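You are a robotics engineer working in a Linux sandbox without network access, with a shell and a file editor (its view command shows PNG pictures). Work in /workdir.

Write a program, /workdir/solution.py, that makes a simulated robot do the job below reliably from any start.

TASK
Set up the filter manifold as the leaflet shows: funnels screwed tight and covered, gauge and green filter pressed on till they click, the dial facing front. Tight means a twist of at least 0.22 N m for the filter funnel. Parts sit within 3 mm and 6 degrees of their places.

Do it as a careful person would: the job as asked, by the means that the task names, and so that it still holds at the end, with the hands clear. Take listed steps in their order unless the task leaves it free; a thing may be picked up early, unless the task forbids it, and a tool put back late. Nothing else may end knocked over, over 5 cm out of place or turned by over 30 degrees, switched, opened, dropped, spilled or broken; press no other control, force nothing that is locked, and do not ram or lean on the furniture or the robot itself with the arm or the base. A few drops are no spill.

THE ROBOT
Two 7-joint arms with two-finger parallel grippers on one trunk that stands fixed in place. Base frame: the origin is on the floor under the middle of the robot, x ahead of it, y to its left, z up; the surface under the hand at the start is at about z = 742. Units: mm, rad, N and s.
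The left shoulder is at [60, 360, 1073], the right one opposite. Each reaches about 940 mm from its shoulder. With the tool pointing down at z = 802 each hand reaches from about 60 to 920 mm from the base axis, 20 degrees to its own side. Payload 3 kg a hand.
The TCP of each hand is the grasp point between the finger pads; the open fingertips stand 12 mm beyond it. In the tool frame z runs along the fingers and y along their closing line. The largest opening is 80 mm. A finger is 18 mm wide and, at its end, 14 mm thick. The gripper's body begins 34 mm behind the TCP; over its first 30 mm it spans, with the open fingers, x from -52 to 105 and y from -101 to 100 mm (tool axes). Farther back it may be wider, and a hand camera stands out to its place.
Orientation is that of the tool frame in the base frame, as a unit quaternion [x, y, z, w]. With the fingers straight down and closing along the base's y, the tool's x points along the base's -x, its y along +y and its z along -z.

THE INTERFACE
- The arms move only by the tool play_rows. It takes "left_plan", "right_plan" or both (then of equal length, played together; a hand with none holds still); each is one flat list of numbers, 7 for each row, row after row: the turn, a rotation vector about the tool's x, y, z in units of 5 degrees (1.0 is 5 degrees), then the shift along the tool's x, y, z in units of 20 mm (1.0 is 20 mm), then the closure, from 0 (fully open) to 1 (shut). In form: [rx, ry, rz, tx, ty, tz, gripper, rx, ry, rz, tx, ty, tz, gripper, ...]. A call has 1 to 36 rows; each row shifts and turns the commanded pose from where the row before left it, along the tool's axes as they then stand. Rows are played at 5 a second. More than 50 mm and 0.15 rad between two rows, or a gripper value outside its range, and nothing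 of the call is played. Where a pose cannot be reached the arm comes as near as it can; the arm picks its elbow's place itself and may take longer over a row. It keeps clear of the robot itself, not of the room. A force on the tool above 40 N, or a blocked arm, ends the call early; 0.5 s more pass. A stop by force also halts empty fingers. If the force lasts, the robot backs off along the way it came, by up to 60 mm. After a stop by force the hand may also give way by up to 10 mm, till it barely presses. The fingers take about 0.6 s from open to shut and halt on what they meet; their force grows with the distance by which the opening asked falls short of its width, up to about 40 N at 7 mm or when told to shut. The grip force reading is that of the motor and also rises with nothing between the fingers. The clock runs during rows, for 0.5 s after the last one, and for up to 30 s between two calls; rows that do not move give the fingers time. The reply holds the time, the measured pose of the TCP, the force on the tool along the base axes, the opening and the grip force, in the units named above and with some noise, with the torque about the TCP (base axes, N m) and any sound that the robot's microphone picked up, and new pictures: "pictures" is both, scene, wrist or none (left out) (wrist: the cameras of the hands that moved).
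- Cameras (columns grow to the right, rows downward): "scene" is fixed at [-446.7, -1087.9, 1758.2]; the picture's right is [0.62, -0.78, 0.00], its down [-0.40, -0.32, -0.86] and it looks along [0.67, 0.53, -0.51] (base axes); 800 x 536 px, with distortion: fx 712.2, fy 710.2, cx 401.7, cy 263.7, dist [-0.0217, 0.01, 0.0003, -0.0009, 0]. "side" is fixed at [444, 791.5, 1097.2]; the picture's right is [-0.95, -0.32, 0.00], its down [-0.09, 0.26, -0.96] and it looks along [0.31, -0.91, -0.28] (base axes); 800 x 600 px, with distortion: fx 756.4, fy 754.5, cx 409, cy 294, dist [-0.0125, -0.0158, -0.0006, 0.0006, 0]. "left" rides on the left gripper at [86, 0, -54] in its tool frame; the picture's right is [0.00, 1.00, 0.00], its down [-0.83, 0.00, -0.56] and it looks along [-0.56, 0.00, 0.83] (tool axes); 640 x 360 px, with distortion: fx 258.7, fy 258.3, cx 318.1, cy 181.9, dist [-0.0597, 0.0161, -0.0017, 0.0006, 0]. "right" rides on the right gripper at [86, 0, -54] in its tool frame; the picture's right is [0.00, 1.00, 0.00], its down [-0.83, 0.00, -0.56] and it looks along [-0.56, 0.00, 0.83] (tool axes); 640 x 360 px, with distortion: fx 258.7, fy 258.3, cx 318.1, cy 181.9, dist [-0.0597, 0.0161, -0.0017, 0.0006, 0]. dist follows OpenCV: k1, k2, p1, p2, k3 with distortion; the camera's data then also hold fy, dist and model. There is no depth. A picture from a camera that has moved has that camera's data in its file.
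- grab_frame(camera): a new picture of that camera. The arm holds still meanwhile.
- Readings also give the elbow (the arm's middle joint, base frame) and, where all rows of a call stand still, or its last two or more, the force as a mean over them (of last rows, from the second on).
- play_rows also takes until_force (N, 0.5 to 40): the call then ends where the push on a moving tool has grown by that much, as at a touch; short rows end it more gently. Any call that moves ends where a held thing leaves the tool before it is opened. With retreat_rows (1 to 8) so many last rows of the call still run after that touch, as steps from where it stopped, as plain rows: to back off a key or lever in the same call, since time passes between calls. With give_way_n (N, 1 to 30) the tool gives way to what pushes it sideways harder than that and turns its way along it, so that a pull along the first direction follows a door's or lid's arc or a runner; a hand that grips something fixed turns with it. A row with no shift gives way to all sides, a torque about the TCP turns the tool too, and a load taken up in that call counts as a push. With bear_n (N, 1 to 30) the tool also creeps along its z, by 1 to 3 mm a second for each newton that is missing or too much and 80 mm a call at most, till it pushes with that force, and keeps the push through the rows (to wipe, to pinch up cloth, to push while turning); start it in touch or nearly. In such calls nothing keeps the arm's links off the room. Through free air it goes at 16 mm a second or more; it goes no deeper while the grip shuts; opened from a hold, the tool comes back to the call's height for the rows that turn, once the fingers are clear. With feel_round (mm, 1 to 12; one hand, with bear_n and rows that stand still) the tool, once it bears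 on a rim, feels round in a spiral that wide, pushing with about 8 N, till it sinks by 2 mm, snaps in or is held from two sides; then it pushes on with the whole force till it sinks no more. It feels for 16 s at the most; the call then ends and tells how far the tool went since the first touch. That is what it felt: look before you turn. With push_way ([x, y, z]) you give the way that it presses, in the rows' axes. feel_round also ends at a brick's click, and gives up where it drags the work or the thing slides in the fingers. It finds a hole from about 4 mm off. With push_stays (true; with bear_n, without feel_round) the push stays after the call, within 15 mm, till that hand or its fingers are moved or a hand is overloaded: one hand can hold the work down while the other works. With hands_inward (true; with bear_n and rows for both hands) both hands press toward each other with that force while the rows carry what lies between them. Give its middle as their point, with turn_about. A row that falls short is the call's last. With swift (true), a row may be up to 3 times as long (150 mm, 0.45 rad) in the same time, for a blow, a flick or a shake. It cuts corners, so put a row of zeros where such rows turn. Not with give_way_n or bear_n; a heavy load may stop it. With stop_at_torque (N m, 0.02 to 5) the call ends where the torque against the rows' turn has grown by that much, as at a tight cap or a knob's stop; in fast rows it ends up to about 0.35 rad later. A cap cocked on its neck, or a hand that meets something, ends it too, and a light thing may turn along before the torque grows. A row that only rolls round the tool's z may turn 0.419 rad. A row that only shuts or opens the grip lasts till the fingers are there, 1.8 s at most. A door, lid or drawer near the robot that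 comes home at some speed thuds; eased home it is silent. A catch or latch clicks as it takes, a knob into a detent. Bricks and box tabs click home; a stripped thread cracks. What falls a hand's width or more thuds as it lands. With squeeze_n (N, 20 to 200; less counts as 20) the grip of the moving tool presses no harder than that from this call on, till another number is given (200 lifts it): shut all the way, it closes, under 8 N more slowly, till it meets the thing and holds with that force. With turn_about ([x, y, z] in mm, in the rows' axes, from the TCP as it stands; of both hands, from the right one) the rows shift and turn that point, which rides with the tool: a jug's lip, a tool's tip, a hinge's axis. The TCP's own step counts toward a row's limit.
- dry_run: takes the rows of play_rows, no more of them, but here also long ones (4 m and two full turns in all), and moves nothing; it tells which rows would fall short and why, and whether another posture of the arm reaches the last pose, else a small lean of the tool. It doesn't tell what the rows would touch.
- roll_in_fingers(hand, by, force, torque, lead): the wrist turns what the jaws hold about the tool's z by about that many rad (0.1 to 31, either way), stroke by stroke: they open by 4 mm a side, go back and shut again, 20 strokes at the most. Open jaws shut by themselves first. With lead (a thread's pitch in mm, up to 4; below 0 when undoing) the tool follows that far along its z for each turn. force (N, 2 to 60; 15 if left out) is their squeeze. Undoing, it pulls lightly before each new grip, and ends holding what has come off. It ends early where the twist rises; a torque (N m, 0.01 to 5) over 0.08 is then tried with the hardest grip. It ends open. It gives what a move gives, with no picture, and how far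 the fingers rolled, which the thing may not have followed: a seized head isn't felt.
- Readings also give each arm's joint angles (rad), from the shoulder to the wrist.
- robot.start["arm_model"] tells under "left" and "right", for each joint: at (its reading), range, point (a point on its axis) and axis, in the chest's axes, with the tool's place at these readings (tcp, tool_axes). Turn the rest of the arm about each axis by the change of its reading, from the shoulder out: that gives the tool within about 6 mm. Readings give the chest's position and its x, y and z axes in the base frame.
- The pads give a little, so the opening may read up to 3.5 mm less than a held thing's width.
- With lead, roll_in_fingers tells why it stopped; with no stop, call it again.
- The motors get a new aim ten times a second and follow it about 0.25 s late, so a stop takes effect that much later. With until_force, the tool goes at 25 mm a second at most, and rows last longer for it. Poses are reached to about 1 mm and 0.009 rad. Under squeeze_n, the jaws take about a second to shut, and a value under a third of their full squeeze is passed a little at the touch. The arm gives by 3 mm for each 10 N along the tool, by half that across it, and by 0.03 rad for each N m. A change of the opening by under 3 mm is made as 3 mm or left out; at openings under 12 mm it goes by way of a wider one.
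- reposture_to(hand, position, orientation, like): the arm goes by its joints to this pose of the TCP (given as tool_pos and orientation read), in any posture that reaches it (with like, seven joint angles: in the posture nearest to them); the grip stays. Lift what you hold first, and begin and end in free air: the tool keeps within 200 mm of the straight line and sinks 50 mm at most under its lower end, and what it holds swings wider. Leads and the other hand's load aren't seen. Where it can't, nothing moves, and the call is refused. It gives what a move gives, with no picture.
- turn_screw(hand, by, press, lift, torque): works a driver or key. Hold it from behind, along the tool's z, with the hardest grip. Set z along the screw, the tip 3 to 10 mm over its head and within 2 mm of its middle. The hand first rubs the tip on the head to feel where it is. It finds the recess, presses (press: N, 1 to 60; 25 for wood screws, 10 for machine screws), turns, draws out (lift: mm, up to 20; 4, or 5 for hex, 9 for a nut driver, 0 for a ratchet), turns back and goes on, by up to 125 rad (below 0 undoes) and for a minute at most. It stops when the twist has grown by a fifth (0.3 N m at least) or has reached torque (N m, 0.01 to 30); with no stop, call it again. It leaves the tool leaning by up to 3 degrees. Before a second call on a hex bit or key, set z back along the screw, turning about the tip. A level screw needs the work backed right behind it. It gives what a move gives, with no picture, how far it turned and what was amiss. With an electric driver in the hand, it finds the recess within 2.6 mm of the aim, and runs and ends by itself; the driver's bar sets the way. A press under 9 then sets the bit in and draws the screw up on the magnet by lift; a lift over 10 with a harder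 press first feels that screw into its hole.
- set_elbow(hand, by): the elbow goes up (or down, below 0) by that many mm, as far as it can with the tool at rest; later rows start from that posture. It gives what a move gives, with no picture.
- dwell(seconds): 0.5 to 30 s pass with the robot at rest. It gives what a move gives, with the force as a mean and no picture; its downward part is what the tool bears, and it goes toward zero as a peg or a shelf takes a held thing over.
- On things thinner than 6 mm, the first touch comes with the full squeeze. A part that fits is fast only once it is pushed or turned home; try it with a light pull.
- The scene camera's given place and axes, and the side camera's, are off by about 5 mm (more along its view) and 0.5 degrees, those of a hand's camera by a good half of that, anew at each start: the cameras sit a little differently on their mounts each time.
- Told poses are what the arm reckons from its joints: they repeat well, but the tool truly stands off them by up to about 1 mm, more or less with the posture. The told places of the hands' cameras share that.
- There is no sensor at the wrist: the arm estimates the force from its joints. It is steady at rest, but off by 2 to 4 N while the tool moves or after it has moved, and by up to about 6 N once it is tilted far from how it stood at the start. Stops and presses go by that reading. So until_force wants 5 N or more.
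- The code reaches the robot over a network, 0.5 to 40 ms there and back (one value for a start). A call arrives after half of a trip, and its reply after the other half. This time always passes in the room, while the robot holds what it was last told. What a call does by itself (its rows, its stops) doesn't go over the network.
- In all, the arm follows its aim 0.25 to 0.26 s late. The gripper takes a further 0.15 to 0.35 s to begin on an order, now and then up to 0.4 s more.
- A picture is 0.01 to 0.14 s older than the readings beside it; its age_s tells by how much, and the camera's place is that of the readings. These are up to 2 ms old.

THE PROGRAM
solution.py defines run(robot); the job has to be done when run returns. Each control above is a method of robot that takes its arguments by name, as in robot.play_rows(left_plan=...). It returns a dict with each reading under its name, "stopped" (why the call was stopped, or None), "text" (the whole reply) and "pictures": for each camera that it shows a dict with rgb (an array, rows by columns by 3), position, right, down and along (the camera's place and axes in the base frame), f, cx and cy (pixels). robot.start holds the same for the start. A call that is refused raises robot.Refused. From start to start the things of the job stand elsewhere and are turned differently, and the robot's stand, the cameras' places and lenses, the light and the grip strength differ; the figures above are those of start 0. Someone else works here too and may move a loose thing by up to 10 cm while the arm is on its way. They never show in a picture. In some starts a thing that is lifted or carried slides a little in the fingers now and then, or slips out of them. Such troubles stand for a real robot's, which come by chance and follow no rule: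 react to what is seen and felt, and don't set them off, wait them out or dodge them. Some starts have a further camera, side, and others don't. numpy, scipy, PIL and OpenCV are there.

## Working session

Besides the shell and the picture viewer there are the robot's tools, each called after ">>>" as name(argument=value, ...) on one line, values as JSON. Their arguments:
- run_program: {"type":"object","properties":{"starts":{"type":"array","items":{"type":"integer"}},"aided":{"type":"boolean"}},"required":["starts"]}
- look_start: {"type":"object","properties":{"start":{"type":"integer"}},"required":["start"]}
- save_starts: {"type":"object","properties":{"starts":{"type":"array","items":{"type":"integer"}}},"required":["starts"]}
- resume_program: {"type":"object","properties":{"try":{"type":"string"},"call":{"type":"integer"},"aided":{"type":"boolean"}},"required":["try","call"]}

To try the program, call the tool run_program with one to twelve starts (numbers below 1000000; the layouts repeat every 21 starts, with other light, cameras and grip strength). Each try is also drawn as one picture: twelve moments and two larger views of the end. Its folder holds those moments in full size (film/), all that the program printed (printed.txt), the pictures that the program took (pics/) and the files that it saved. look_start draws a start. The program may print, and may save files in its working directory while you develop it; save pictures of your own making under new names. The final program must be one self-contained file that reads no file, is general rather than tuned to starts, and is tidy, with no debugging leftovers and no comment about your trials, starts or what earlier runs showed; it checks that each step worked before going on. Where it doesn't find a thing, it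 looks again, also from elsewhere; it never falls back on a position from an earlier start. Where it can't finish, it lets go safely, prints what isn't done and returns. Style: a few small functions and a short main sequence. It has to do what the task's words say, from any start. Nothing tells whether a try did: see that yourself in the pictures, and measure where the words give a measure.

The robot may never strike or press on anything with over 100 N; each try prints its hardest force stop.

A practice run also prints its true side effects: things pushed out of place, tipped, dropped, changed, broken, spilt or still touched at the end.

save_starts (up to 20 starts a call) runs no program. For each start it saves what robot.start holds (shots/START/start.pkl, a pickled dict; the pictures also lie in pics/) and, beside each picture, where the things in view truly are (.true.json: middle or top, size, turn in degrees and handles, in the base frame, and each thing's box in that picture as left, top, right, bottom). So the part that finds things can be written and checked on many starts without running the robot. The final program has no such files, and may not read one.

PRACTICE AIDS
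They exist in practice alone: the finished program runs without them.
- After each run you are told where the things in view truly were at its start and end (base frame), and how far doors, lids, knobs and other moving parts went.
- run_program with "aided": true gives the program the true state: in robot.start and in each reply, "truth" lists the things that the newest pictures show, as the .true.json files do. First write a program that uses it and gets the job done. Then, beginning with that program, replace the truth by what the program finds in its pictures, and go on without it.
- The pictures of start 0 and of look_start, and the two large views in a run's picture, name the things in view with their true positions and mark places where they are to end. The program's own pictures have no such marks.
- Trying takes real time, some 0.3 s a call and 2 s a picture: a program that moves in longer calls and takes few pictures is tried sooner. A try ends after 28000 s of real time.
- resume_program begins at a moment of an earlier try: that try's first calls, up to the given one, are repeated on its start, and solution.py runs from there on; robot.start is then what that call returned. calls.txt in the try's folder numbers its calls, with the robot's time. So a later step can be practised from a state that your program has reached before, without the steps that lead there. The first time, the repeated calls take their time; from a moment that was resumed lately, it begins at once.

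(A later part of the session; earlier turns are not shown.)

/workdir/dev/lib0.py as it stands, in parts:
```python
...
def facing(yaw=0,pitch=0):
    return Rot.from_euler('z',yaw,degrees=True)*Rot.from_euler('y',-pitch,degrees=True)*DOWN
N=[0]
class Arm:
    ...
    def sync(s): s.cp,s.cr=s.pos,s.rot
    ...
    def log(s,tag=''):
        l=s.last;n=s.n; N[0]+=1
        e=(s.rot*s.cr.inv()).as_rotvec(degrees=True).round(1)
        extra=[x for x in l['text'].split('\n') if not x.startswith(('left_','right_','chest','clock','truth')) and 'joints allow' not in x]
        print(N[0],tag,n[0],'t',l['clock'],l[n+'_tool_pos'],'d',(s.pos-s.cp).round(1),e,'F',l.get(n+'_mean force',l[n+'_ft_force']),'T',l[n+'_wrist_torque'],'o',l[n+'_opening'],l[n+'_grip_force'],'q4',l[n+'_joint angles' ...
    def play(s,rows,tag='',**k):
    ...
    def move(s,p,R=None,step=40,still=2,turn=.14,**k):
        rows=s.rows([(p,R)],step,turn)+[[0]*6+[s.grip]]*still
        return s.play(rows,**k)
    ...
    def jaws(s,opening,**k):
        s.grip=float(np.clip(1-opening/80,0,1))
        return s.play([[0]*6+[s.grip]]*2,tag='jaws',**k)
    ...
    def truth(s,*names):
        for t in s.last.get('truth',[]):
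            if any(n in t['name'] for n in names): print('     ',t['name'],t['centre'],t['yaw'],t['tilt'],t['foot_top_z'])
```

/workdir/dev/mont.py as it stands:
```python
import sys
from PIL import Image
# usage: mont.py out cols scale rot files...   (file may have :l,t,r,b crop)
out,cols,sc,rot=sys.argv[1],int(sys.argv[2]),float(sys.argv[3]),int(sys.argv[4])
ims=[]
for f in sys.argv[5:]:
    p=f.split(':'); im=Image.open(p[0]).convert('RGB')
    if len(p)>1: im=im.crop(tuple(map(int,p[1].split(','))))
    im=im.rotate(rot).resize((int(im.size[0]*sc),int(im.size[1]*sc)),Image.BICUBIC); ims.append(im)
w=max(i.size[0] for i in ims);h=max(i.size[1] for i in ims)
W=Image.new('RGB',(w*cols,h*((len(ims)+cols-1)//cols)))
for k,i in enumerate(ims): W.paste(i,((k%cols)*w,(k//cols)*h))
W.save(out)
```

```bash
cd /workdir; cat $(ls -d runs/* | tail -1)/printed.txt | head -70
```

```text
1  l t 2.4 [686.7, 187.6, 859.6] d [-0.3  0.6 -0.4] [0.1 0.1 0.1] F [-0.57, 1.1, 1.92] T [-0.2, -0.12, -0.06] o 80.0 0.1 q4 2.066  
2  l t 3.3 [686.7, 187.6, 859.6] d [-0.3  0.6 -0.4] [0.1 0.1 0.1] F [-1.25, 1.07, 1.87] T [-0.21, -0.13, -0.06] o 80.0 0.0 q4 2.066  
3  l t 4.8 [686.7, 187.6, 859.6] d [-0.3  0.6 -0.4] [0.1 0.1 0.1] F [-1.25, 1.08, 1.85] T [-0.22, -0.13, -0.06] o 80.0 0.2 q4 2.066  
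4 x+.3 l t 5.9 [687.5, 187.5, 859.9] d [ 0.2  0.5 -0.1] [0.1 0.1 0.1] F [-0.57, 1.42, 3.76] T [-0.22, -0.07, -0.08] o 80.0 0.0 q4 2.065  
5 x+.3 l t 7.0 [687.5, 187.5, 859.9] d [-0.1  0.5 -0.1] [0.1 0.1 0.1] F [-0.61, 1.3, 3.88] T [-0.23, -0.08, -0.09] o 80.0 0.1 q4 2.065  
6 x+.3 l t 8.2 [688.2, 187.4, 860.2] d [0.3 0.4 0.2] [0.1 0.1 0.1] F [-0.73, 0.84, 2.81] T [-0.22, -0.08, -0.06] o 80.0 0.2 q4 2.061  
7 x+.3 l t 9.3 [688.2, 187.4, 860.2] d [0.  0.4 0.2] [0.1 0.1 0.1] F [-0.26, 0.78, 2.36] T [-0.23, -0.08, -0.07] o 80.0 0.1 q4 2.061  
8 x-.3 l t 10.4 [688.2, 187.4, 860.2] d [ 0.3  0.1 -0.1] [0.1 0.1 0.1] F [-0.23, 0.79, 2.33] T [-0.25, -0.07, -0.06] o 80.0 0.1 q4 2.061  
9 x-.3 l t 11.5 [687.4, 187.8, 861.0] d [-0.2  0.2  0.4] [0.1 0.1 0.1] F [-0.83, 0.97, 0.28] T [-0.17, -0.05, -0.12] o 80.0 0.0 q4 2.066  
10 x-.3 l t 12.6 [687.4, 187.8, 861.0] d [ 0.1 -0.1  0.1] [0.1 0.1 0.1] F [-0.73, 0.92, -0.01] T [-0.14, -0.07, -0.11] o 80.0 0.1 q4 2.066  
11 x-.3 l t 13.8 [687.4, 187.8, 861.0] d [ 0.4 -0.4 -0.2] [0.1 0.1 0.1] F [-0.71, 0.91, 0.01] T [-0.15, -0.06, -0.1] o 80.0 0.0 q4 2.066  
12  l t 15.7 [687.6, 187.7, 789.1] d [0.6 0.7 0.1] [0.1 0.1 0.1] F [0.05, 1.1, 1.96] T [-0.2, 0.01, -0.03] o 80.0 0.1 q4 2.016  
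13 jaws l t 17.7 [687.6, 187.7, 789.1] d [0.6 0.7 0.1] [0.1 0.1 0.1] F [0.37, 1.08, 2.17] T [-0.17, 0.08, -0.11] o 42.9 38.9 q4 2.018  
      vacuum gauge [687.0, 188.0, 777.0] -90.0 2 [743.0, 812.0]
14  l t 19.6 [687.2, 187.9, 880.4] d [0.2 0.9 0.4] [0.1 0.1 0.1] F [-1.33, 1.54, -0.15] T [-0.21, -0.25, -0.05] o 42.9 38.5 q4 2.073  
      vacuum gauge [686.0, 188.0, 869.0] -90.0 2 [835.0, 903.0]
15  l t 21.6 [818.9, 67.3, 880.3] d [0.2 1.3 0.3] [ 0.  -0.  -0.1] F [-0.66, 1.32, 1.22] T [-0.07, -0.21, -0.15] o 42.9 38.6 q4 1.246  
      vacuum gauge [818.0, 67.0, 869.0] -88.0 2 [835.0, 903.0]
      filter manifold [824.0, -86.0, 785.0] -88.0 0 [740.0, 830.0]
      manifold leaflet [1048.0, -155.0, 872.0] -87.0 0 [740.0, 1005.0]
16  l t 23.1 [818.8, 67.2, 859.9] d [ 0.1  1.2 -0.1] [ 0.  -0.  -0.1] F [0.21, 0.87, 2.2] T [-0.15, 0.02, -0.13] o 42.9 38.3 q4 1.237  
      vacuum gauge [818.0, 67.0, 848.0] -88.0 2 [814.0, 882.0]
      filter manifold [824.0, -86.0, 785.0] -88.0 0 [740.0, 830.0]
      manifold leaflet [1048.0, -155.0, 872.0] -87.0 0 [740.0, 1005.0]
17  l t 26.2 [819.2, 66.9, 842.9] d [0.5 0.9 7.9] [ 0.  -0.  -0.1] F [-0.1, 1.3, 2.1] T [-0.12, -0.05, 0.06] o 42.9 39.0 q4 1.223 stopped in row 13 (left hand): the force on the tool changed by as much as was asked; the commanded pose now lies on the row's line, as far along as the tool got ["stopped in row 13 (left hand): the force on the tool changed by as much as was asked; the commanded pose now lies on the row's line, as far along as the tool got"]
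      vacuum gauge [819.0, 67.0, 831.0] -88.0 2 [797.0, 865.0]
      filter manifold [824.0, -86.0, 785.0] -88.0 0 [740.0, 830.0]
      manifold leaflet [1048.0, -155.0, 872.0] -87.0 0 [740.0, 1005.0]
18  l t 27.3 [819.2, 67.0, 842.8] d [ 0.   0.1 -0.1] [0. 0. 0.] F [-0.04, 1.25, 2.37] T [-0.09, -0.07, 0.05] o 42.9 38.5 q4 1.223  
19  l t 44.4 [821.9, 67.4, 842.0] d [ 2.7  0.5 -0.9] [ 0.  -0.4 -1.4] F [-0.93, 1.52, 9.41] T [-0.16, -0.18, -0.05] o 42.9 39.1 q4 1.216  ['the left tool went since the first touch: [2.4, 0.5, -0.7]']
      vacuum gauge [820.0, 67.0, 831.0] -89.0 5 [795.0, 866.0]
      filter manifold [824.0, -88.0, 785.0] -88.0 0 [740.0, 830.0]
      manifold leaflet [1048.0, -155.0, 872.0] -87.0 0 [740.0, 1005.0]
20  l t 45.5 [821.9, 67.4, 842.0] d [0. 0. 0.] [ 0.  0. -0.] F [-2.1, 0.16, 9.7] T [-0.15, -0.19, -0.05] o 42.9 38.5 q4 1.216  
21 jaws l t 47.8 [821.7, 67.3, 842.7] d [-0.2 -0.1  0.7] [ 0.   0.  -0.1] F [-0.66, 0.45, 3.08] T [-0.06, -0.1, -0.01] o 60.1 0.0 q4 1.218  
      vacuum gauge [819.0, 64.0, 830.0] -85.0 0 [797.0, 864.0]
      filter manifold [824.0, -88.0, 785.0] -88.0 0 [740.0, 830.0]
      manifold leaflet [1048.0, -155.0, 872.0] -87.0 0 [740.0, 1005.0]
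22  l t 49.1 [821.8, 68.9, 896.9] d [-0.1  1.5 -5.1] [ 0.   0.4 -0.1] F [-0.25, 0.92, 1.81] T [-0.11, -0.05, -0.07] o 60.1 0.0 q4 1.239  
      vacuum gauge [819.0, 64.0, 830.0] -85.0 0 [797.0, 864.0]
      filter manifold [824.0, -88.0, 785.0] -88.0 0 [740.0, 830.0]
      manifold leaflet [1048.0, -155.0, 872.0] -87.0 0 [740.0, 1005.0]
23 jaws l t 50.5 [821.8, 68.9, 897.0] d [-0.1  1.5 -5. ] [-0.1  0.4 -0.1] F [-0.47, 0.5, 2.39] T [-0.12, -0.04, -0.08] o 80.0 0.1 q4 1.239  
24  l t 52.2 [817.4, 187.7, 844.9] d [ 0.4  0.7 -5.1] [ 0.   0.5 -0.2] F [-0.62, 0.9, 1.54] T [-0.02, -0.02, -0.01] o 80.0 0.1 q4 1.401  
25  l t 54.3 [816.4, 188.1, 763.4] d [-0.6  1.1 -5.1] [ 0.1  0.5 -0.1] F [-0.88, 1.16, 2.93] T [-0.11, -0.17, -0.06] o 80.0 0.0 q4 1.335  
26 jaws l t 56.1 [816.4, 188.0, 763.5] d [-0.6  1.  -5. ] [ 0.1  0.5 -0.1] F [-1.13, 1.57, 3.2] T [-0.19, -0.16, -0.08] o 49.9 39.8 q4 1.335  
      pump guard filter [817.0, 188.0, 768.0] -90.0 0 [744.0, 792.0]
27  l t 57.9 [816.9, 187.7, 825.1] d [-0.1  0.7 -4.9] [ 0.1  0.5 -0.1] F [-1.29, 1.08, 0.71] T [-0.13, -0.13, -0.15] o 49.9 39.6 q4 1.393  
      pump guard filter [817.0, 188.0, 829.0] -90.0 0 [805.0, 853.0]
28  l t 60.4 [638.8, -58.6, 826.0] d [-1.2  1.4 -4. ] [ 0.1  0.5 -0.1] F [-0.72, 0.27, 1.98] T [-0.07, -0.2, -0.22] o 49.9 39.8 q4 1.684  
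      pump guard filter [639.0, -59.0, 830.0] -90.0 0 [806.0, 854.0]
29  l t 61.9 [638.9, -59.2, 768.1] d [-1.1  0.8 -3.9] [ 0.1  0.5 -0.2] F [-0.95, 0.94, 2.49] T [-0.21, -0.17, -0.03] o 49.9 40.4 q4 1.639  
30  l t 65.3 [639.6, -59.4, 759.7] d [-0.4  0.6  4.7] [ 0.1  0.5 -0.1] F [-1.5, 2.3, 2.3] T [-0.2, -0.1, -0.08] o 49.9 39.6 q4 1.625 stopped in row 14 (left hand): the force on the tool changed by as much as was asked; the commanded pose now lies on the row's line, as far along as the tool got ["stopped in row 14 (left hand): the force on the tool changed by as much as was asked; the commanded pose now lies on the row's line, as far along as the tool got"]
      pump guard filter [640.0, -59.0, 764.0] -90.0 0 [740.0, 788.0]
31  l t 66.4 [639.7, -59.3, 759.7] d [0.1 0.1 0. ] [0. 0. 0.] F [-1.45, 2.38, 2.42] T [-0.2, -0.08, -0.08] o 49.9 39.7 q4 1.625  
32 jaws l t 67.9 [639.2, -58.9, 759.6] d [-0.4  0.5 -0.1] [0. 0. 0.] F [-0.88, 2.46, 2.51] T [-0.25, -0.03, -0.09] o 80.0 0.0 q4 1.628  
      pump guard filter [640.0, -59.0, 764.0] -90.0 0 [740.0, 788.0]
33  l t 69.7 [639.0, -59.2, 899.8] d [-1.   0.8 -0.2] [ 0.   0.  -0.1] F [-1.39, 0.84, 1.63] T [-0.1, -0.25, 0.06] o 80.0 0.0 q4 1.7  
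34  l t 72.6 [599.6, 300.9, 948.7] d [-0.4  0.9 -1.3] [ 0.   0.  -0.1] F [-0.7, 1.06, 1.52] T [-0.21, 0.0, -0.07] o 80.0 0.1 q4 2.409  
35  r t 74.9 [639.2, -59.5, 849.9] d [-0.8  0.5 -0.1] [ 0.4  0.1 -0.1] F [1.25, -0.91, 0.14] T [0.12, 0.12, 0.02] o 80.0 0.0 q4 1.984  
36  r t 77.0 [639.9, -59.9, 764.4] d [-0.1  0.1 -0.1] [ 0.4  0.1 -0.1] F [0.53, -0.1, 0.14] T [-0.13, 0.03, -0.05] o 80.0 0.0 q4 1.923  
37 jaws r t 78.8 [639.9, -59.9, 764.5] d [-0.1  0.1  0. ] [ 0.4  0.1 -0.1] F [0.28, -0.14, 0.46] T [-0.13, 0.02, -0.05] o 48.8 39.7 q4 1.923  
      pump guard filter [640.0, -61.0, 764.0] -90.0 0 [740.0, 788.0]
38  r t 80.8 [639.2, -59.5, 859.1] d [-0.8  0.5 -0.9] [-0.1  0.2 -0. ] F [1.6, 0.44, -0.94] T [-0.08, 0.13, -0.22] o 48.4 39.1 q4 1.984  
      pump guard filter [639.0, -60.0, 858.0] -84.0 0 [834.0, 882.0]
39  r t 82.7 [729.1, -237.1, 859.2] d [-0.2  0.9 -0.8] [-0.1  0.2 -0. ] F [1.03, -0.41, -0.79] T [-0.07, 0.14, -0.14] o 48.4 39.1 q4 1.895  
40  r t 84.2 [828.4, -238.0, 859.2] d [-0.9  0.  -0.8] [-0.1  0.2 -0. ] F [0.66, -0.39, 0.15] T [-0.08, -0.07, -0.03] o 48.4 39.6 q4 1.407  
      pump guard filter [828.0, -239.0, 858.0] -84.0 0 [834.0, 882.0]
      filter manifold [825.0, -85.0, 785.0] -88.0 0 [740.0, 830.0]
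      manifold leaflet [1048.0, -155.0, 872.0] -87.0 0 [740.0, 1005.0]
```

```bash
cd /workdir; sed -n 70,80p runs/004_start8/printed.txt | cut -c1-250; P=runs/004_start8/pics; ls $P/*.png | tr '\n' ' '; python3 dev/mont.py /tmp/a.png 3 1 180 $(ls $P/*_left.png | sed -n '3p;5,9p;11p;13p;16p') $(ls $P/*_right.png | tail -6)
```

```text
      manifold leaflet [1048.0, -155.0, 872.0] -87.0 0 [740.0, 1005.0]
41  r t 85.7 [829.1, -237.2, 839.3] d [-0.2  0.8 -0.7] [-0.1  0.2 -0. ] F [-0.24, -2.19, 1.56] T [0.12, -0.03, 0.03] o 48.4 38.6 q4 1.393  
      pump guard filter [829.0, -238.0, 838.0] -84.0 0 [814.0, 862.0]
      filter manifold [825.0, -85.0, 785.0] -88.0 0 [740.0, 830.0]
      manifold leaflet [1048.0, -155.0, 872.0] -87.0 0 [740.0, 1005.0]
42  r t 90.2 [828.8, -236.8, 824.8] d [-0.5  1.2  9.8] [-0.1  0.2 -0. ] F [1.5, 0.7, 0.7] T [-0.15, 0.11, 0.05] o 48.4 39.2 q4 1.386 stopped in row 20 (right hand): the force on the tool changed by as much as was asked; the commanded pose now lies on
      pump guard filter [828.0, -238.0, 823.0] -84.0 7 [796.0, 850.0]
      filter manifold [825.0, -85.0, 785.0] -88.0 0 [740.0, 830.0]
      manifold leaflet [1048.0, -155.0, 872.0] -87.0 0 [740.0, 1005.0]
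43  r t 91.3 [828.7, -236.8, 824.8] d [-0.1  0.   0. ] [ 0.1 -0.1  0. ] F [3.03, 1.51, 0.35] T [-0.14, 0.06, 0.05] o 48.4 38.5 q4 1.388  
44  r t 96.5 [830.0, -236.4, 821.0] d [ 1.2  0.4 21.2] [ 0.3 -0.5 -0.2] F [0.9, 1.0, 2.1] T [0.06, -0.12, 0.0] o 48.4 39.2 q4 1.381 stopped in row 24 (right hand): the force on the tool changed by as much as was asked; the commanded pose now lies on 
runs/004_start8/pics/000_left.png runs/004_start8/pics/000_right.png runs/004_start8/pics/000_scene.png runs/004_start8/pics/000_side.png runs/004_start8/pics/001_left.png runs/004_start8/pics/014_left.png runs/004_start8/pics/015_left.png runs/004_start8/pics/017_left.png runs/004_start8/pics/018_left.png runs/004_start8/pics/019_left.png runs/004_start8/pics/021_left.png runs/004_start8/pics/023_left.png runs/004_start8/pics/026_left.png runs/004_start8/pics/027_left.png runs/004_start8/pics/030_left.png runs/004_start8/pics/031_left.png runs/004_start8/pics/032_left.png runs/004_start8/pics/034_left.png runs/004_start8/pics/035_left.png runs/004_start8/pics/038_left.png runs/004_start8/pics/040_left.png runs/004_start8/pics/044_right.png runs/004_start8/pics/046_right.png runs/004_start8/pics/047_right.png runs/004_start8/pics/048_right.png runs/004_start8/pics/051_right.png runs/004_start8/pics/052_right.png runs/004_start8/pics/053_right.png runs/004_start8/pics/056_right.png runs/004_start8/pics/061_right.png runs/004_start8/pics/063_right.png runs/004_start8/pics/063_scene.png 
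```

View /tmp/a.png

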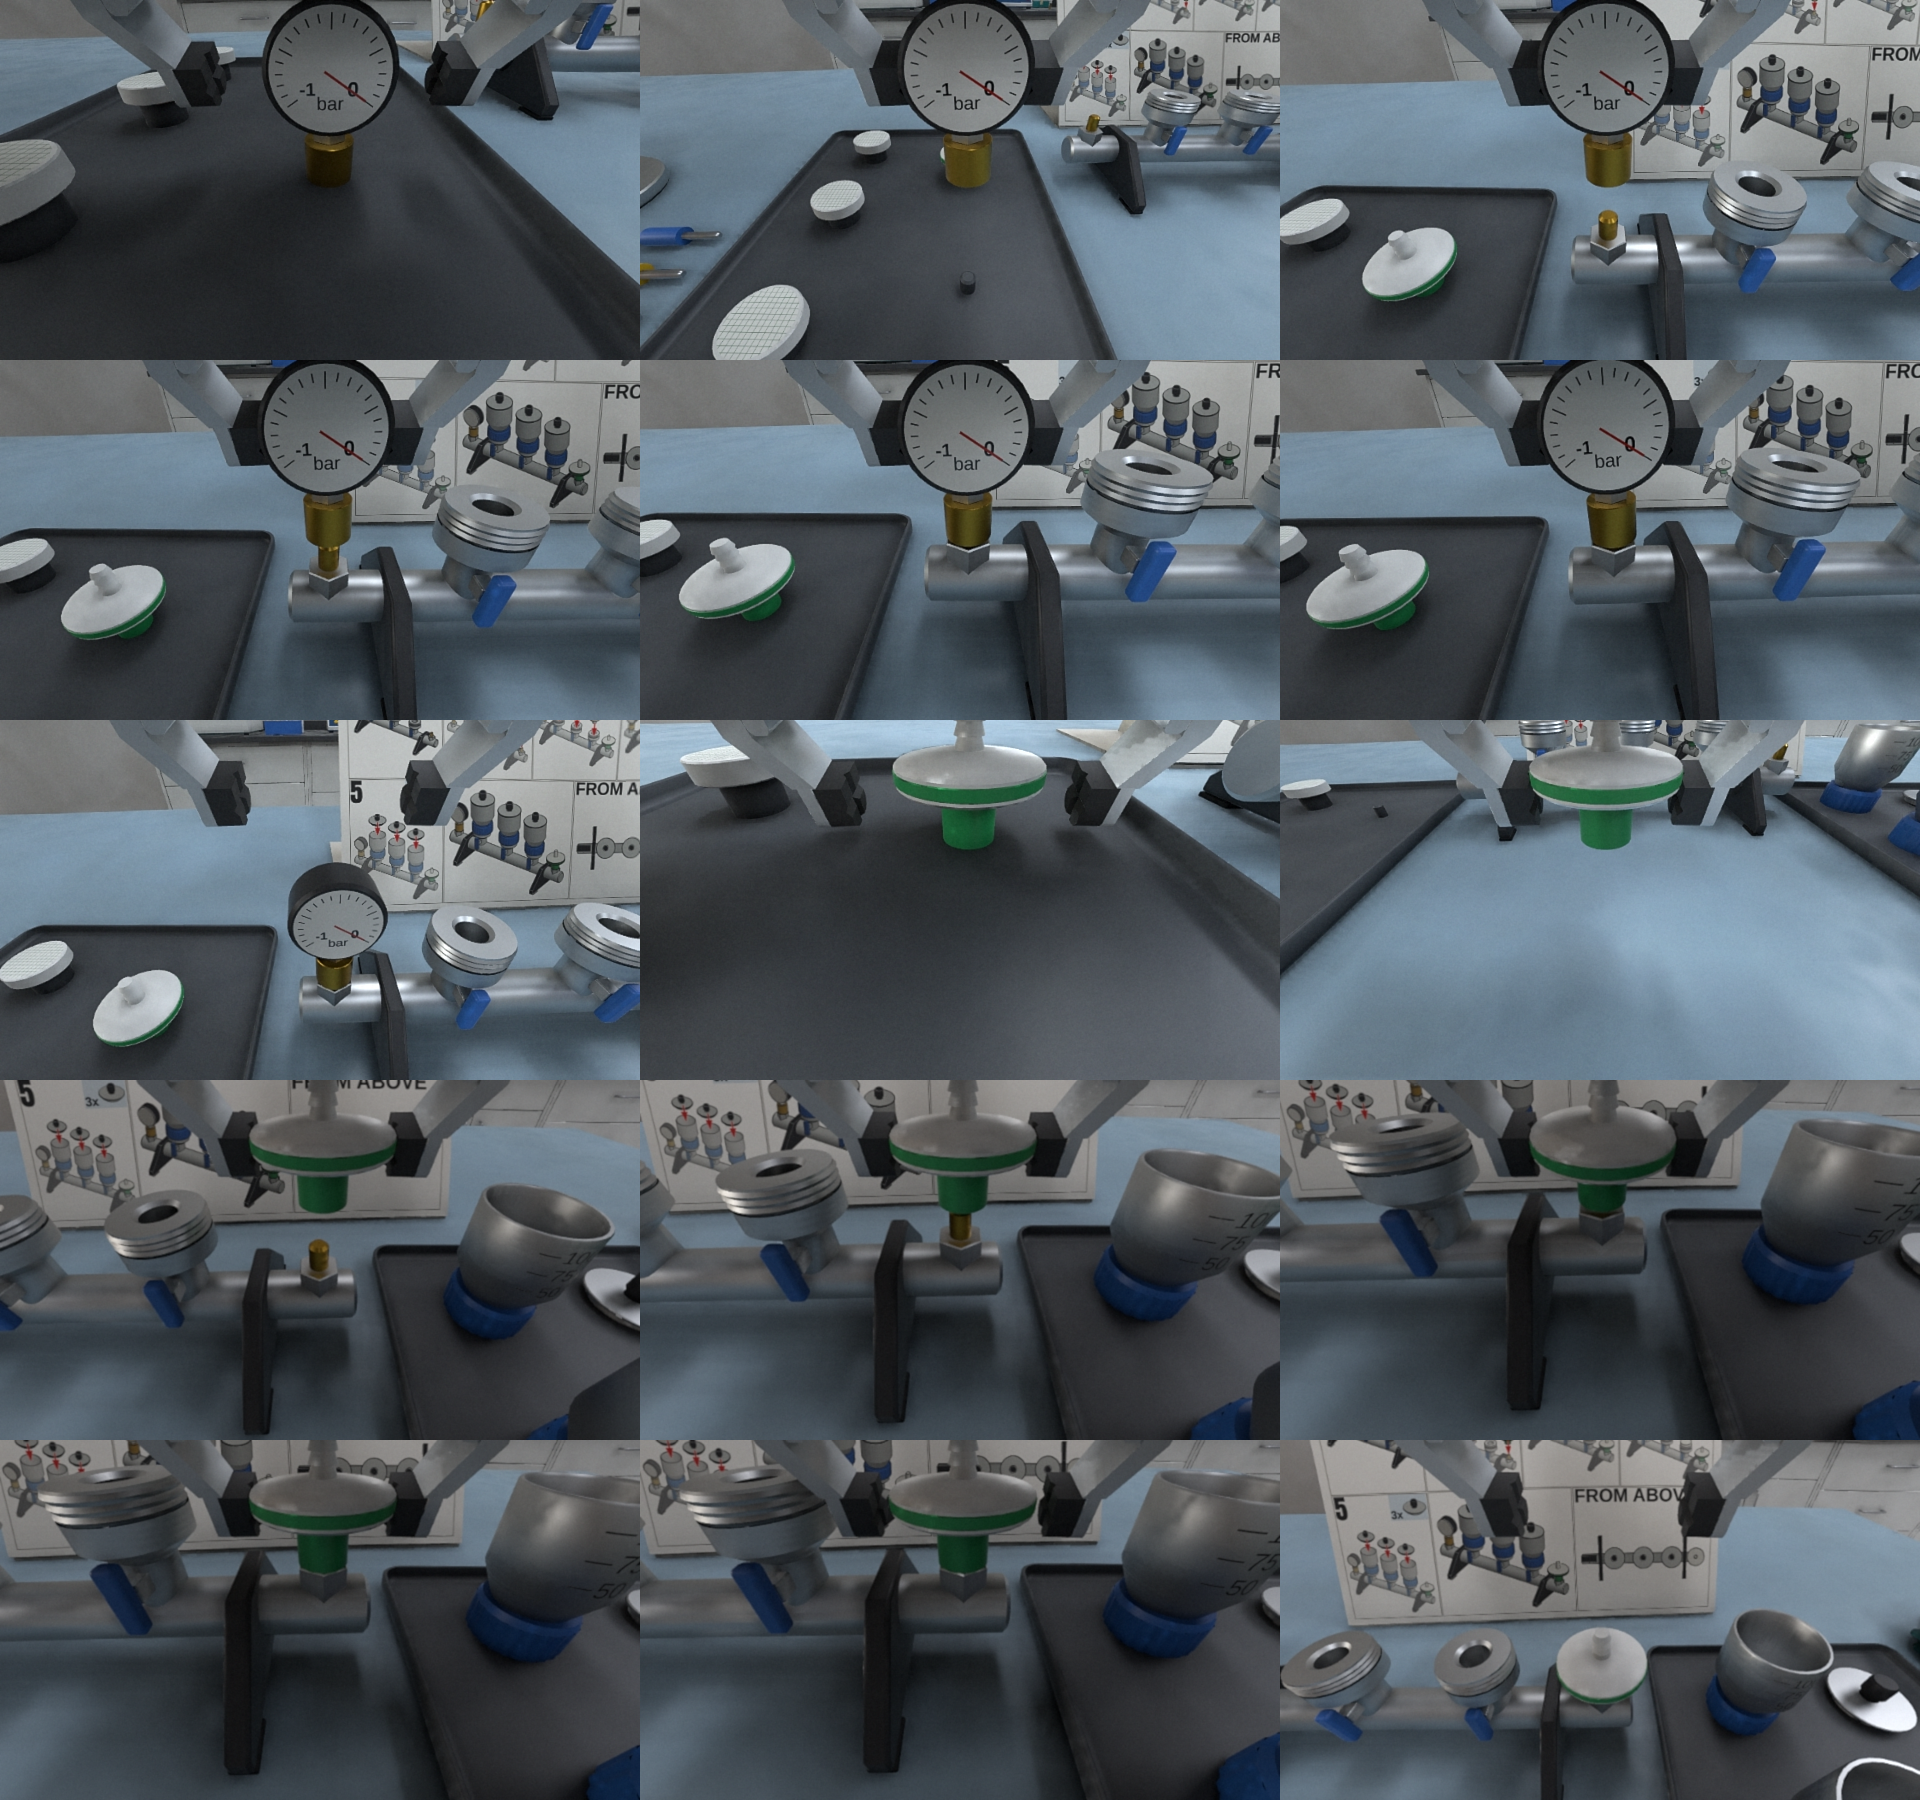

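```bash
cd /workdir; python3 - <<'E'
s=open('dev/lib0.py').read()
s=s.replace("""        rows=s.rows([(p,R)],step,turn)""","""        if np.linalg.norm(s.pos-s.cp)>1.5: s.sync()
        rows=s.rows([(p,R)],step,turn)""")
s=s.replace("l['stopped'] or '',extra or ''","[x[:110] for x in extra] or ''")
s=s.replace("""            if any(n in t['name'] for n in names): print""","""            if any(n in t['name'] for n in names) and np.linalg.norm(np.array(t['centre'])-s.pos)<(250 if 'manifold' in t['name'] else 75): print""")
open('dev/lib0.py','w').write(s)
E
cat > dev/e3.py <<'E'
def run(robot):
    L,R=Arm(robot,'left'),Arm(robot,'right'); N[0]=49
    T=740; M=np.array([823,-86,T]); u=np.array([-0.028,1,0])
    R.jaws(80); R.move([600,-300,950],facing(0,0))
    P=M+152*u
    L.move(P+Z*170,facing(2,20))
    L.move(P+Z*102,step=15)
    L.jaws(0,pictures='wrist'); L.truth('gauge','filter manif')
    L.move(L.cp-Z*20,step=1,until_force=30,pictures='wrist'); L.truth('gauge','filter manif')
    print(L.last.keys())
    L.jaws(60,pictures='wrist'); L.truth('gauge','filter manif')
    L.move(L.cp+Z*70); L.jaws(80)
    L.move([651,292,900],facing(0,15))
    L.move([651,292,766],step=15,pictures='wrist')
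    L.jaws(0,pictures='wrist'); L.truth('support')
    L.move([651,292,790],step=4,pictures='wrist'); L.truth('support')
    L.move([651,292,830])
    L.move([640,-60,830],pictures='wrist'); L.truth('support')
    L.move([640,-60,766],step=20)
    L.move([640,-60,755],step=1,until_force=5,pictures='wrist'); L.truth('support')
    L.jaws(80,pictures='wrist'); L.truth('support')
    L.move([640,-60,900]); L.move([600,300,950])
    R.move([640,-60,850],facing(0,22),pictures='wrist'); R.truth('support')
    R.move([640,-60,761],step=15,pictures='wrist')
    R.jaws(0,pictures='wrist'); R.truth('support')
    R.move([640,-60,880],step=20)
    P=M+80*u
    R.move(P+Z*125,facing(20,22),pictures='wrist'); R.truth('support')
    R.move(P+Z*113,pictures='wrist'); R.truth('support')
    R.move(P+Z*88,step=1.5,until_force=6,pictures='wrist'); R.truth('support','filter manif')
    R.jaws(50,pictures='wrist'); R.truth('support','filter manif')
    R.move(P+Z*150,pictures='wrist'); R.truth('support','filter manif'); R.jaws(80)
    R.move([644,-352,890],facing(0,30),pictures='wrist')
    R.move([644,-352,812],step=15,pictures='wrist')
    R.jaws(0,pictures='wrist'); R.truth('filter funnel')
    R.move([644,-352,940],step=20,pictures='wrist')
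    R.move(P+Z*190,facing(40,30),pictures='wrist'); R.truth('filter funnel')
    R.move(P+Z*172,pictures='wrist'); R.truth('filter funnel')
    R.move(P+Z*145,step=1.5,until_force=6,pictures='wrist'); R.truth('filter funnel','filter manif')
    for k in range(4):
        R.move(R.cp-Z*0.5,facing(-20,30),turn=.1,stop_at_torque=.4,pictures='wrist'); R.truth('filter funnel','filter manif')
        R.jaws(68,pictures='wrist'); R.truth('filter funnel','filter manif')
        R.move(R.cp,facing(40,30))
        R.jaws(0)
    robot.grab_frame(camera='side')
E
cat dev/lib0.py dev/e3.py > solution.py
```

```text
(no output)
```

>>> resume_program(try="004_start8", call=49, aided=true)

```text
start 8: the program ran to its end; ended at 217 s after 54 calls; force stops 0; side effects: vm funnel0 is still touched; picture: runs/005_start8/film.png
truly, at the start (base frame, mm): membrane support middle [651.0, 291.0, 758.0], turned -90.0 degrees; funnel cover middle [645.0, -462.0, 758.0], turned -89.0 degrees; membrane support middle [751.0, 292.0, 758.0], turned -90.0 degrees; funnel cover middle [745.0, -461.0, 758.0], turned -89.0 degrees; membrane support middle [851.0, 292.0, 758.0], turned -90.0 degrees; funnel cover middle [845.0, -460.0, 758.0], turned -89.0 degrees; filter funnel middle [644.0, -352.0, 784.0], turned -89.0 degrees; filter funnel middle [744.0, -351.0, 784.0], turned -89.0 degrees; filter funnel middle [844.0, -350.0, 784.0], turned -89.0 degrees; vacuum gauge middle [687.0, 187.0, 777.0], turned -90.0 degrees; pump guard filter middle [817.0, 187.0, 768.0], turned -90.0 degrees; filter manifold middle [824.0, -86.0, 785.0], turned -88.0 degrees; funnel tray middle [745.0, -406.0, 747.0], turned -89.0 degrees; green plug middle [592.0, 417.0, 747.0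], turned 2.0 degrees; white plug middle [628.0, 418.0, 747.0], turned 2.0 degrees; red plug middle [661.0, 419.0, 747.0], turned 2.0 degrees
truly, at the end (base frame, mm): membrane support middle [821.0, -5.0, 827.0], turned -62.0 degrees; funnel cover middle [645.0, -462.0, 758.0], turned -89.0 degrees; membrane support middle [751.0, 292.0, 758.0], turned -90.0 degrees; funnel cover middle [745.0, -461.0, 758.0], turned -89.0 degrees; membrane support middle [851.0, 293.0, 758.0], turned -90.0 degrees; funnel cover middle [845.0, -460.0, 758.0], turned -89.0 degrees; filter funnel middle [821.0, -5.0, 864.0], turned 70.0 degrees; filter funnel middle [744.0, -351.0, 784.0], turned -89.0 degrees; filter funnel middle [844.0, -350.0, 784.0], turned -89.0 degrees; vacuum gauge middle [819.0, 65.0, 829.0], turned -85.0 degrees; pump guard filter middle [827.0, -239.0, 820.0], turned -83.0 degrees; filter manifold middle [823.0, -87.0, 785.0], turned -88.0 degrees; green plug middle [592.0, 417.0, 747.0], turned 2.0 degrees; white plug middle [628.0, 418.0, 747.0], turned 2.0 degrees; red plug middle [661.0, 419.0, 747.0], turned 2.0 degrees; yellow plug middle [691.0, 420.0, 747.0], turned 2.0 degrees
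03, 0.08, -0.19] o 57.3 39.7 q4 1.244 
91  r t 193.7 [821.3, -4.5, 893.9] d [ 0.3 -0.5  0.2] [-0.  -0.   0.1] F [2.97, 4.26, -0.68] T [-0.04, 0.23, -0.17] o 57.3 40.1 q4 1.056 
      filter funnel [821.0, -5.0, 865.0] -169.0 0 [825.0, 905.0]
      filter manifold [823.0, -87.0, 785.0] -89.0 0 [740.0, 830.0]
92 jaws r t 195.7 [821.5, -4.9, 894.2] d [ 0.5 -0.9  0.5] [-0.  -0.   0.1] F [2.58, -0.03, -0.78] T [-0.08, 0.41, -0.28] o 68.2 0.1 q4 1.054 
      filter funnel [821.0, -5.0, 865.0] -170.0 0 [825.0, 905.0]
      filter manifold [823.0, -87.0, 785.0] -89.0 0 [740.0, 830.0]
93  r t 198.2 [820.9, -5.6, 894.4] d [-0.1 -1.6  0.7] [-0.1  0.2  0.3] F [-0.17, -0.14, -1.76] T [0.04, -0.12, -0.23] o 68.2 0.1 q4 1.246 
94 jaws r t 200.0 [820.9, -5.3, 894.5] d [-0.1 -1.3  0.8] [-0.1  0.2  0.3] F [-0.68, -0.29, -1.83] T [-0.02, -0.02, -0.21] o 57.3 39.8 q4 1.246 
95  r t 203.1 [820.7, -4.3, 893.7] d [-0.3 -0.3  0.5] [ 0.1  0.1 -0. ] F [1.9, -0.68, -0.95] T [0.14, 0.33, -0.19] o 57.3 39.1 q4 1.061 
      filter funnel [821.0, -5.0, 864.0] 130.0 0 [824.0, 904.0]
      filter manifold [823.0, -87.0, 785.0] -89.0 0 [740.0, 830.0]
96 jaws r t 204.2 [821.1, -3.8, 893.5] d [0.1 0.2 0.3] [-0.2 -0.4 -0.1] F [1.51, -1.22, 0.46] T [0.14, 0.12, -0.1] o 68.2 0.1 q4 1.058 
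      filter funnel [821.0, -5.0, 864.0] 130.0 0 [824.0, 904.0]
      filter manifold [823.0, -87.0, 785.0] -89.0 0 [740.0, 830.0]
97  r t 206.8 [821.1, -3.7, 893.1] d [ 0.1  0.3 -0.1] [-0.1 -0.1  0. ] F [0.21, -0.41, -1.17] T [0.12, 0.03, -0.18] o 68.2 0.0 q4 1.244 
98 jaws r t 208.6 [821.3, -4.0, 893.2] d [ 0.3  0.  -0. ] [-0.1 -0.1  0. ] F [0.36, -0.69, -0.93] T [0.13, -0.01, -0.19] o 58.1 40.3 q4 1.244 
99  r t 211.7 [821.4, -4.3, 892.3] d [ 0.4 -0.3 -0.4] [-0.1  0.   0.2] F [1.31, -2.17, -1.61] T [0.11, 0.39, -0.07] o 58.1 40.5 q4 1.054 
      filter funnel [821.0, -5.0, 864.0] 70.0 0 [824.0, 904.0]
      filter manifold [823.0, -87.0, 785.0] -88.0 0 [740.0, 830.0]
100 jaws r t 213.0 [821.1, -3.5, 893.7] d [0.1 0.5 1. ] [-0.5 -0.4  0.1] F [3.3, -1.53, -1.41] T [0.1, 0.31, -0.08] o 67.9 0.2 q4 1.059 
      filter funnel [821.0, -5.0, 864.0] 70.0 0 [824.0, 904.0]
      filter manifold [823.0, -87.0, 785.0] -88.0 0 [740.0, 830.0]
101  r t 215.6 [821.2, -4.5, 893.3] d [ 0.2 -0.5  0.6] [-0.2 -0.  -0.1] F [0.17, -0.68, -1.51] T [0.04, -0.06, -0.14] o 67.9 0.1 q4 1.244 
102 jaws r t 217.4 [821.1, -4.3, 893.4] d [ 0.1 -0.3  0.7] [-0.2  0.1 -0.1] F [0.11, -0.54, -1.44] T [0.03, -0.11, -0.18] o 57.3 40.0 q4 1.244
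```

```bash
cd /workdir; cat $(ls -d runs/* | tail -1)/printed.txt | cut -c1-230 | head -85
```

```text
50 jaws r t 105.9 [829.4, -237.7, 908.8] d [ 0.   0.  -0.1] [0. 0. 0.] F [0.81, -0.08, -1.67] T [-0.03, 0.01, -0.06] o 80.0 0.0 q4 1.405 
51  r t 108.3 [600.1, -300.3, 949.6] d [ 0.1 -0.3 -0.4] [-0.1  0.   0. ] F [-0.2, 0.02, 0.54] T [0.0, 0.0, -0.03] o 80.0 0.0 q4 2.22 
52  l t 111.0 [819.2, 66.2, 910.7] d [0.5 0.2 0.7] [-0.1  0.3 -0.2] F [-0.43, 1.12, 1.98] T [-0.2, -0.05, 0.0] o 80.0 0.1 q4 1.243 
53  l t 112.9 [819.1, 65.9, 843.9] d [ 0.4 -0.1  1.9] [-0.3  0.2 -0.2] F [-0.56, 1.44, 6.36] T [-0.46, 0.18, -0.22] o 80.0 0.3 q4 1.223 
54 jaws l t 114.9 [819.1, 66.7, 842.3] d [0.4 0.7 0.3] [-0.1 -0.   0.1] F [0.36, 0.92, 3.28] T [-0.09, 0.13, -0.05] o 43.7 40.0 q4 1.229 
      vacuum gauge [819.0, 67.0, 832.0] -85.0 2 [798.0, 866.0]
      filter manifold [823.0, -86.0, 785.0] -89.0 0 [740.0, 830.0]
55  l t 119.8 [819.8, 66.1, 839.3] d [ 1.1  0.1 17.3] [-0.  -0.9  0.3] F [-8.2, 5.75, 26.46] T [-0.06, 0.04, -0.13] o 43.3 39.0 q4 1.227 ['heard: snap']
      vacuum gauge [820.0, 66.0, 829.0] -86.0 0 [796.0, 863.0]
      filter manifold [824.0, -86.0, 785.0] -89.0 0 [740.0, 830.0]
dict_keys(['stopped', 'text', 'clock', 'left_tool_pos', 'left_orientation', 'left_ft_force', 'left_mean force', 'left_wrist_torque', 'left_opening', 'left_grip_force', 'left_joint angles', 'left_elbow', 'right_tool_pos', 'right_or
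56 jaws l t 122.0 [819.7, 65.9, 839.3] d [ 1.  -0.1 17.3] [ 0.2 -1.1  0.2] F [0.55, 1.78, 3.12] T [-0.32, 0.22, -0.1] o 60.5 0.2 q4 1.234 
      vacuum gauge [820.0, 66.0, 829.0] -86.0 0 [796.0, 863.0]
      filter manifold [824.0, -86.0, 785.0] -89.0 0 [740.0, 830.0]
57  l t 123.3 [819.3, 66.5, 875.9] d [  0.6   0.5 -16.1] [-0.3  1.2  0.1] F [-0.35, 0.16, 1.97] T [0.02, -0.01, -0.08] o 60.5 0.0 q4 1.239 
58 jaws l t 124.7 [819.3, 66.5, 875.9] d [  0.6   0.5 -16.1] [-0.3  1.2  0.1] F [-0.39, -0.48, 3.01] T [0.02, -0.01, -0.08] o 80.0 0.2 q4 1.239 
59  l t 127.2 [651.8, 292.8, 900.2] d [0.8 0.8 0.2] [ 0.  -0.2 -0.1] F [0.02, 0.66, 1.95] T [-0.02, 0.11, -0.07] o 80.0 0.0 q4 2.243 
60  l t 129.9 [651.9, 292.8, 765.7] d [ 0.9  0.8 -0.3] [-0.  -0.2 -0. ] F [-0.27, 1.68, 2.4] T [-0.17, 0.0, -0.05] o 80.0 0.1 q4 2.175 
61 jaws l t 131.4 [651.8, 292.9, 765.8] d [ 0.8  0.9 -0.2] [-0.  -0.2 -0. ] F [0.03, 1.74, 2.22] T [-0.17, 0.01, -0.04] o 38.6 40.1 q4 2.175 
      membrane support [651.0, 293.0, 758.0] -90.0 0 [745.0, 771.0]
62  l t 133.5 [651.5, 292.9, 789.7] d [ 0.5  0.9 -0.3] [-0.  -0.2 -0. ] F [0.35, 1.34, 1.21] T [-0.19, 0.26, -0.18] o 38.6 40.3 q4 2.199 
      membrane support [651.0, 293.0, 782.0] -90.0 0 [769.0, 795.0]
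63  l t 134.7 [651.4, 292.7, 829.7] d [ 0.4  0.7 -0.3] [-0.  -0.2 -0. ] F [-0.35, 1.84, 1.67] T [-0.29, 0.08, -0.07] o 38.6 40.1 q4 2.225 
64  l t 137.4 [638.3, -59.5, 829.4] d [-1.7  0.5 -0.6] [ 0.  -0.1 -0.3] F [-0.08, 1.06, 1.77] T [-0.08, 0.01, -0.03] o 38.6 40.2 q4 1.698 
      membrane support [638.0, -59.0, 821.0] -90.0 0 [808.0, 834.0]
65  l t 139.1 [640.7, -59.8, 765.8] d [ 0.7  0.2 -0.2] [0. 0. 0.] F [-0.45, 0.07, 2.88] T [-0.05, -0.05, -0.01] o 38.6 40.1 q4 1.637 
66  l t 141.2 [640.3, -59.7, 761.7] d [0.3 0.3 6.7] [0. 0. 0.] F [0.4, -0.4, 4.0] T [-0.01, 0.17, 0.01] o 38.6 39.9 q4 1.635 ['stopped in row 8 (left hand): the force on the tool changed by as much as was asked; the commanded pose
      membrane support [640.0, -59.0, 753.0] -86.0 1 [739.0, 766.0]
67 jaws l t 142.7 [640.3, -59.7, 761.7] d [0. 0. 0.] [0. 0. 0.] F [0.56, -0.55, 3.83] T [-0.01, 0.16, 0.01] o 80.0 0.0 q4 1.635 
      membrane support [640.0, -60.0, 753.0] -86.0 0 [740.0, 766.0]
68  l t 144.4 [640.0, -59.4, 900.0] d [-0.   0.6 -0. ] [0. 0. 0.] F [-0.36, 1.2, 1.45] T [0.0, -0.05, -0.17] o 80.0 0.1 q4 1.705 
69  l t 147.4 [598.9, 300.9, 949.7] d [-1.1  0.9 -0.3] [0. 0. 0.] F [-0.93, -0.41, 2.28] T [0.11, -0.02, -0.04] o 80.0 0.1 q4 2.417 
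70  r t 149.7 [639.5, -60.5, 848.9] d [-0.5 -0.5 -1.1] [-0.1 -0.   0.1] F [1.52, 0.29, -0.74] T [-0.09, 0.04, -0.16] o 80.0 0.1 q4 2.032 
71  r t 151.8 [639.9, -60.4, 760.0] d [-0.1 -0.4 -1. ] [-0.1 -0.   0.1] F [1.95, -0.72, -0.02] T [0.14, 0.06, -0.02] o 80.0 0.0 q4 1.951 
72 jaws r t 153.3 [639.9, -60.4, 760.1] d [-0.1 -0.4 -0.9] [-0.1 -0.   0.1] F [2.32, -0.68, 0.31] T [0.15, 0.09, -0.03] o 39.4 39.8 q4 1.951 
      membrane support [640.0, -61.0, 753.0] -85.0 0 [740.0, 766.0]
73  r t 155.5 [639.6, -60.6, 878.7] d [-0.4 -0.6 -1.3] [-0.1 -0.1  0.1] F [0.08, 0.1, -0.08] T [-0.19, -0.08, -0.24] o 38.6 40.1 q4 2.046 
74  r t 157.4 [820.7, -6.5, 863.9] d [-0.1 -0.5 -1.1] [-0.1  0.2  0.2] F [1.6, -0.55, -0.94] T [0.06, 0.04, -0.09] o 38.6 39.8 q4 1.105 
      membrane support [821.0, -7.0, 856.0] -65.0 1 [843.0, 869.0]
75  r t 158.5 [820.1, -6.0, 851.8] d [-0.7  0.  -1.2] [-0.1  0.2  0.1] F [-0.34, -0.33, -0.74] T [0.0, -0.13, -0.04] o 38.6 40.2 q4 1.1 
      membrane support [820.0, -7.0, 844.0] -65.0 1 [830.0, 857.0]
76  r t 160.4 [819.9, -5.3, 848.9] d [-0.9  0.7 20.9] [ 0.1 -0.1  0.2] F [2.7, 0.9, 0.6] T [0.04, -0.02, 0.02] o 38.6 39.8 q4 1.103 ['stopped in row 7 (right hand): the force on the tool changed by as much as was asked; the comman
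      membrane support [820.0, -6.0, 841.0] -65.0 1 [828.0, 854.0]
      filter manifold [824.0, -86.0, 785.0] -89.0 0 [740.0, 830.0]
77 jaws r t 161.5 [820.2, -6.7, 848.8] d [ 0.3 -1.4 -0.1] [0. 0. 0.] F [1.44, 0.49, 0.11] T [-0.07, 0.16, -0.01] o 49.9 0.0 q4 1.108 
      membrane support [821.0, -4.0, 827.0] -62.0 0 [814.0, 840.0]
      filter manifold [824.0, -86.0, 785.0] -89.0 0 [740.0, 830.0]
78  r t 162.8 [820.9, -7.3, 889.7] d [ 0.1 -1.3 -0.3] [0. 0. 0.] F [-0.72, -0.4, -0.11] T [0.0, -0.04, -0.27] o 49.9 0.0 q4 1.127 
      membrane support [821.0, -4.0, 827.0] -62.0 0 [814.0, 840.0]
      filter manifold [824.0, -86.0, 785.0] -89.0 0 [740.0, 830.0]
79 jaws r t 164.2 [820.9, -7.2, 889.6] d [ 0.1 -1.2 -0.4] [-0.3  0.2  0.1] F [-0.4, -0.82, 0.02] T [0.12, 0.06, -0.17] o 80.0 0.1 q4 1.117 
80  r t 167.1 [643.2, -353.1, 890.9] d [-0.8 -1.1  0.9] [-0.   0.1  0.1] F [0.66, -1.02, -1.1] T [-0.18, 0.0, -0.09] o 80.0 0.0 q4 2.398 
81  r t 169.2 [644.4, -351.2, 811.9] d [ 0.4  0.8 -0.1] [0. 0. 0.] F [1.34, -0.13, -0.65] T [0.03, 0.04, 0.01] o 80.0 0.1 q4 2.342 
82 jaws r t 171.0 [645.1, -351.7, 811.7] d [ 1.1  0.3 -0.3] [0. 0. 0.] F [1.02, 0.05, -0.67] T [0.0, 0.01, -0.04] o 58.1 40.0 q4 2.339 
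      filter funnel [645.0, -352.0, 784.0] -89.0 0 [744.0, 824.0]
83  r t 173.3 [644.3, -351.7, 940.3] d [0.3 0.3 0.3] [0. 0. 0.] F [1.21, -1.46, -1.61] T [0.02, 0.24, -0.16] o 58.1 39.4 q4 2.414 
84  r t 176.4 [822.8, -6.5, 929.5] d [ 2.  -0.5 -0.5] [-0.3  0.2 -0.5] F [0.76, -0.37, -2.61] T [0.03, -0.15, -0.17] o 58.1 39.9 q4 1.244 
      filter funnel [823.0, -7.0, 901.0] -50.0 0 [861.0, 941.0]
85  r t 177.6 [821.0, -5.6, 911.7] d [ 0.2  0.4 -0.3] [0. 0. 0.] F [-0.16, -0.26, -2.1] T [-0.04, 0.09, -0.15] o 58.1 40.2 q4 1.251 
      filter funnel [821.0, -6.0, 883.0] -50.0 0 [843.0, 924.0]
86  r t 180.9 [821.0, -4.0, 894.7] d [0.2 2.  9.7] [ 0.2 -0.2  0. ] F [3.1, 2.5, -1.4] T [0.02, -0.01, -0.09] o 58.1 40.0 q4 1.241 ['stopped in row 14 (right hand): the force on the tool changed by as much as was asked; the comman
      filter funnel [821.0, -5.0, 866.0] -50.0 0 [826.0, 906.0]
      filter manifold [823.0, -87.0, 785.0] -88.0 0 [740.0, 830.0]
87  r t 184.1 [821.0, -4.4, 893.7] d [ 0.  -0.4 -0.5] [0.1 0.1 0. ] F [3.08, 2.27, -4.21] T [0.15, 0.22, -0.21] o 58.1 39.6 q4 1.056 
      filter funnel [821.0, -5.0, 865.0] -109.0 0 [825.0, 905.0]
      filter manifold [823.0, -87.0, 785.0] -88.0 0 [740.0, 830.0]
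88 jaws r t 186.2 [821.0, -4.4, 893.7] d [ 0.  -0.4 -0.5] [ 0.2  0.1 -0.1] F [1.27, -0.03, -0.87] T [-0.04, 0.15, -0.32] o 67.9 0.1 q4 1.051 
      filter funnel [821.0, -5.0, 865.0] -109.0 0 [825.0, 905.0]
      filter manifold [823.0, -87.0, 785.0] -88.0 0 [740.0, 830.0]
89  r t 188.8 [821.3, -4.9, 894.4] d [ 0.3 -0.9  0.2] [-0.2 -0.2  0.1] F [0.07, -0.25, -1.33] T [0.05, -0.04, -0.19] o 67.9 0.0 q4 1.244 
90 jaws r t 190.6 [821.1, -4.5, 894.4] d [ 0.1 -0.5  0.2] [-0.2 -0.2  0.1] F [2.66, 2.41, -1.51] T [-0.03, 0.08, -0.19] o 57.3 39.7 q4 1.244 
91  r t 193.7 [821.3, -4.5, 893.9] d [ 0.3 -0.5  0.2] [-0.  -0.   0.1] F [2.97, 4.26, -0.68] T [-0.04, 0.23, -0.17] o 57.3 40.1 q4 1.056 
      filter funnel [821.0, -5.0, 865.0] -169.0 0 [825.0, 905.0]
      filter manifold [823.0, -87.0, 785.0] -89.0 0 [740.0, 830.0]
92 jaws r t 195.7 [821.5, -4.9, 894.2] d [ 0.5 -0.9  0.5] [-0.  -0.   0.1] F [2.58, -0.03, -0.78] T [-0.08, 0.41, -0.28] o 68.2 0.1 q4 1.054 
      filter funnel [821.0, -5.0, 865.0] -170.0 0 [825.0, 905.0]
      filter manifold [823.0, -87.0, 785.0] -89.0 0 [740.0, 830.0]
93  r t 198.2 [820.9, -5.6, 894.4] d [-0.1 -1.6  0.7] [-0.1  0.2  0.3] F [-0.17, -0.14, -1.76] T [0.04, -0.12, -0.23] o 68.2 0.1 q4 1.246 
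94 jaws r t 200.0 [820.9, -5.3, 894.5] d [-0.1 -1.3  0.8] [-0.1  0.2  0.3] F [-0.68, -0.29, -1.83] T [-0.02, -0.02, -0.21] o 57.3 39.8 q4 1.246 
95  r t 203.1 [820.7, -4.3, 893.7] d [-0.3 -0.3  0.5] [ 0.1  0.1 -0. ] F [1.9, -0.68, -0.95] T [0.14, 0.33, -0.19] o 57.3 39.1 q4 1.061 
      filter funnel [821.0, -5.0, 864.0] 130.0 0 [824.0, 904.0]
      filter manifold [823.0, -87.0, 785.0] -89.0 0 [740.0, 830.0]
96 jaws r t 204.2 [821.1, -3.8, 893.5] d [0.1 0.2 0.3] [-0.2 -0.4 -0.1] F [1.51, -1.22, 0.46] T [0.14, 0.12, -0.1] o 68.2 0.1 q4 1.058 
      filter funnel [821.0, -5.0, 864.0] 130.0 0 [824.0, 904.0]
      filter manifold [823.0, -87.0, 785.0] -89.0 0 [740.0, 830.0]
```

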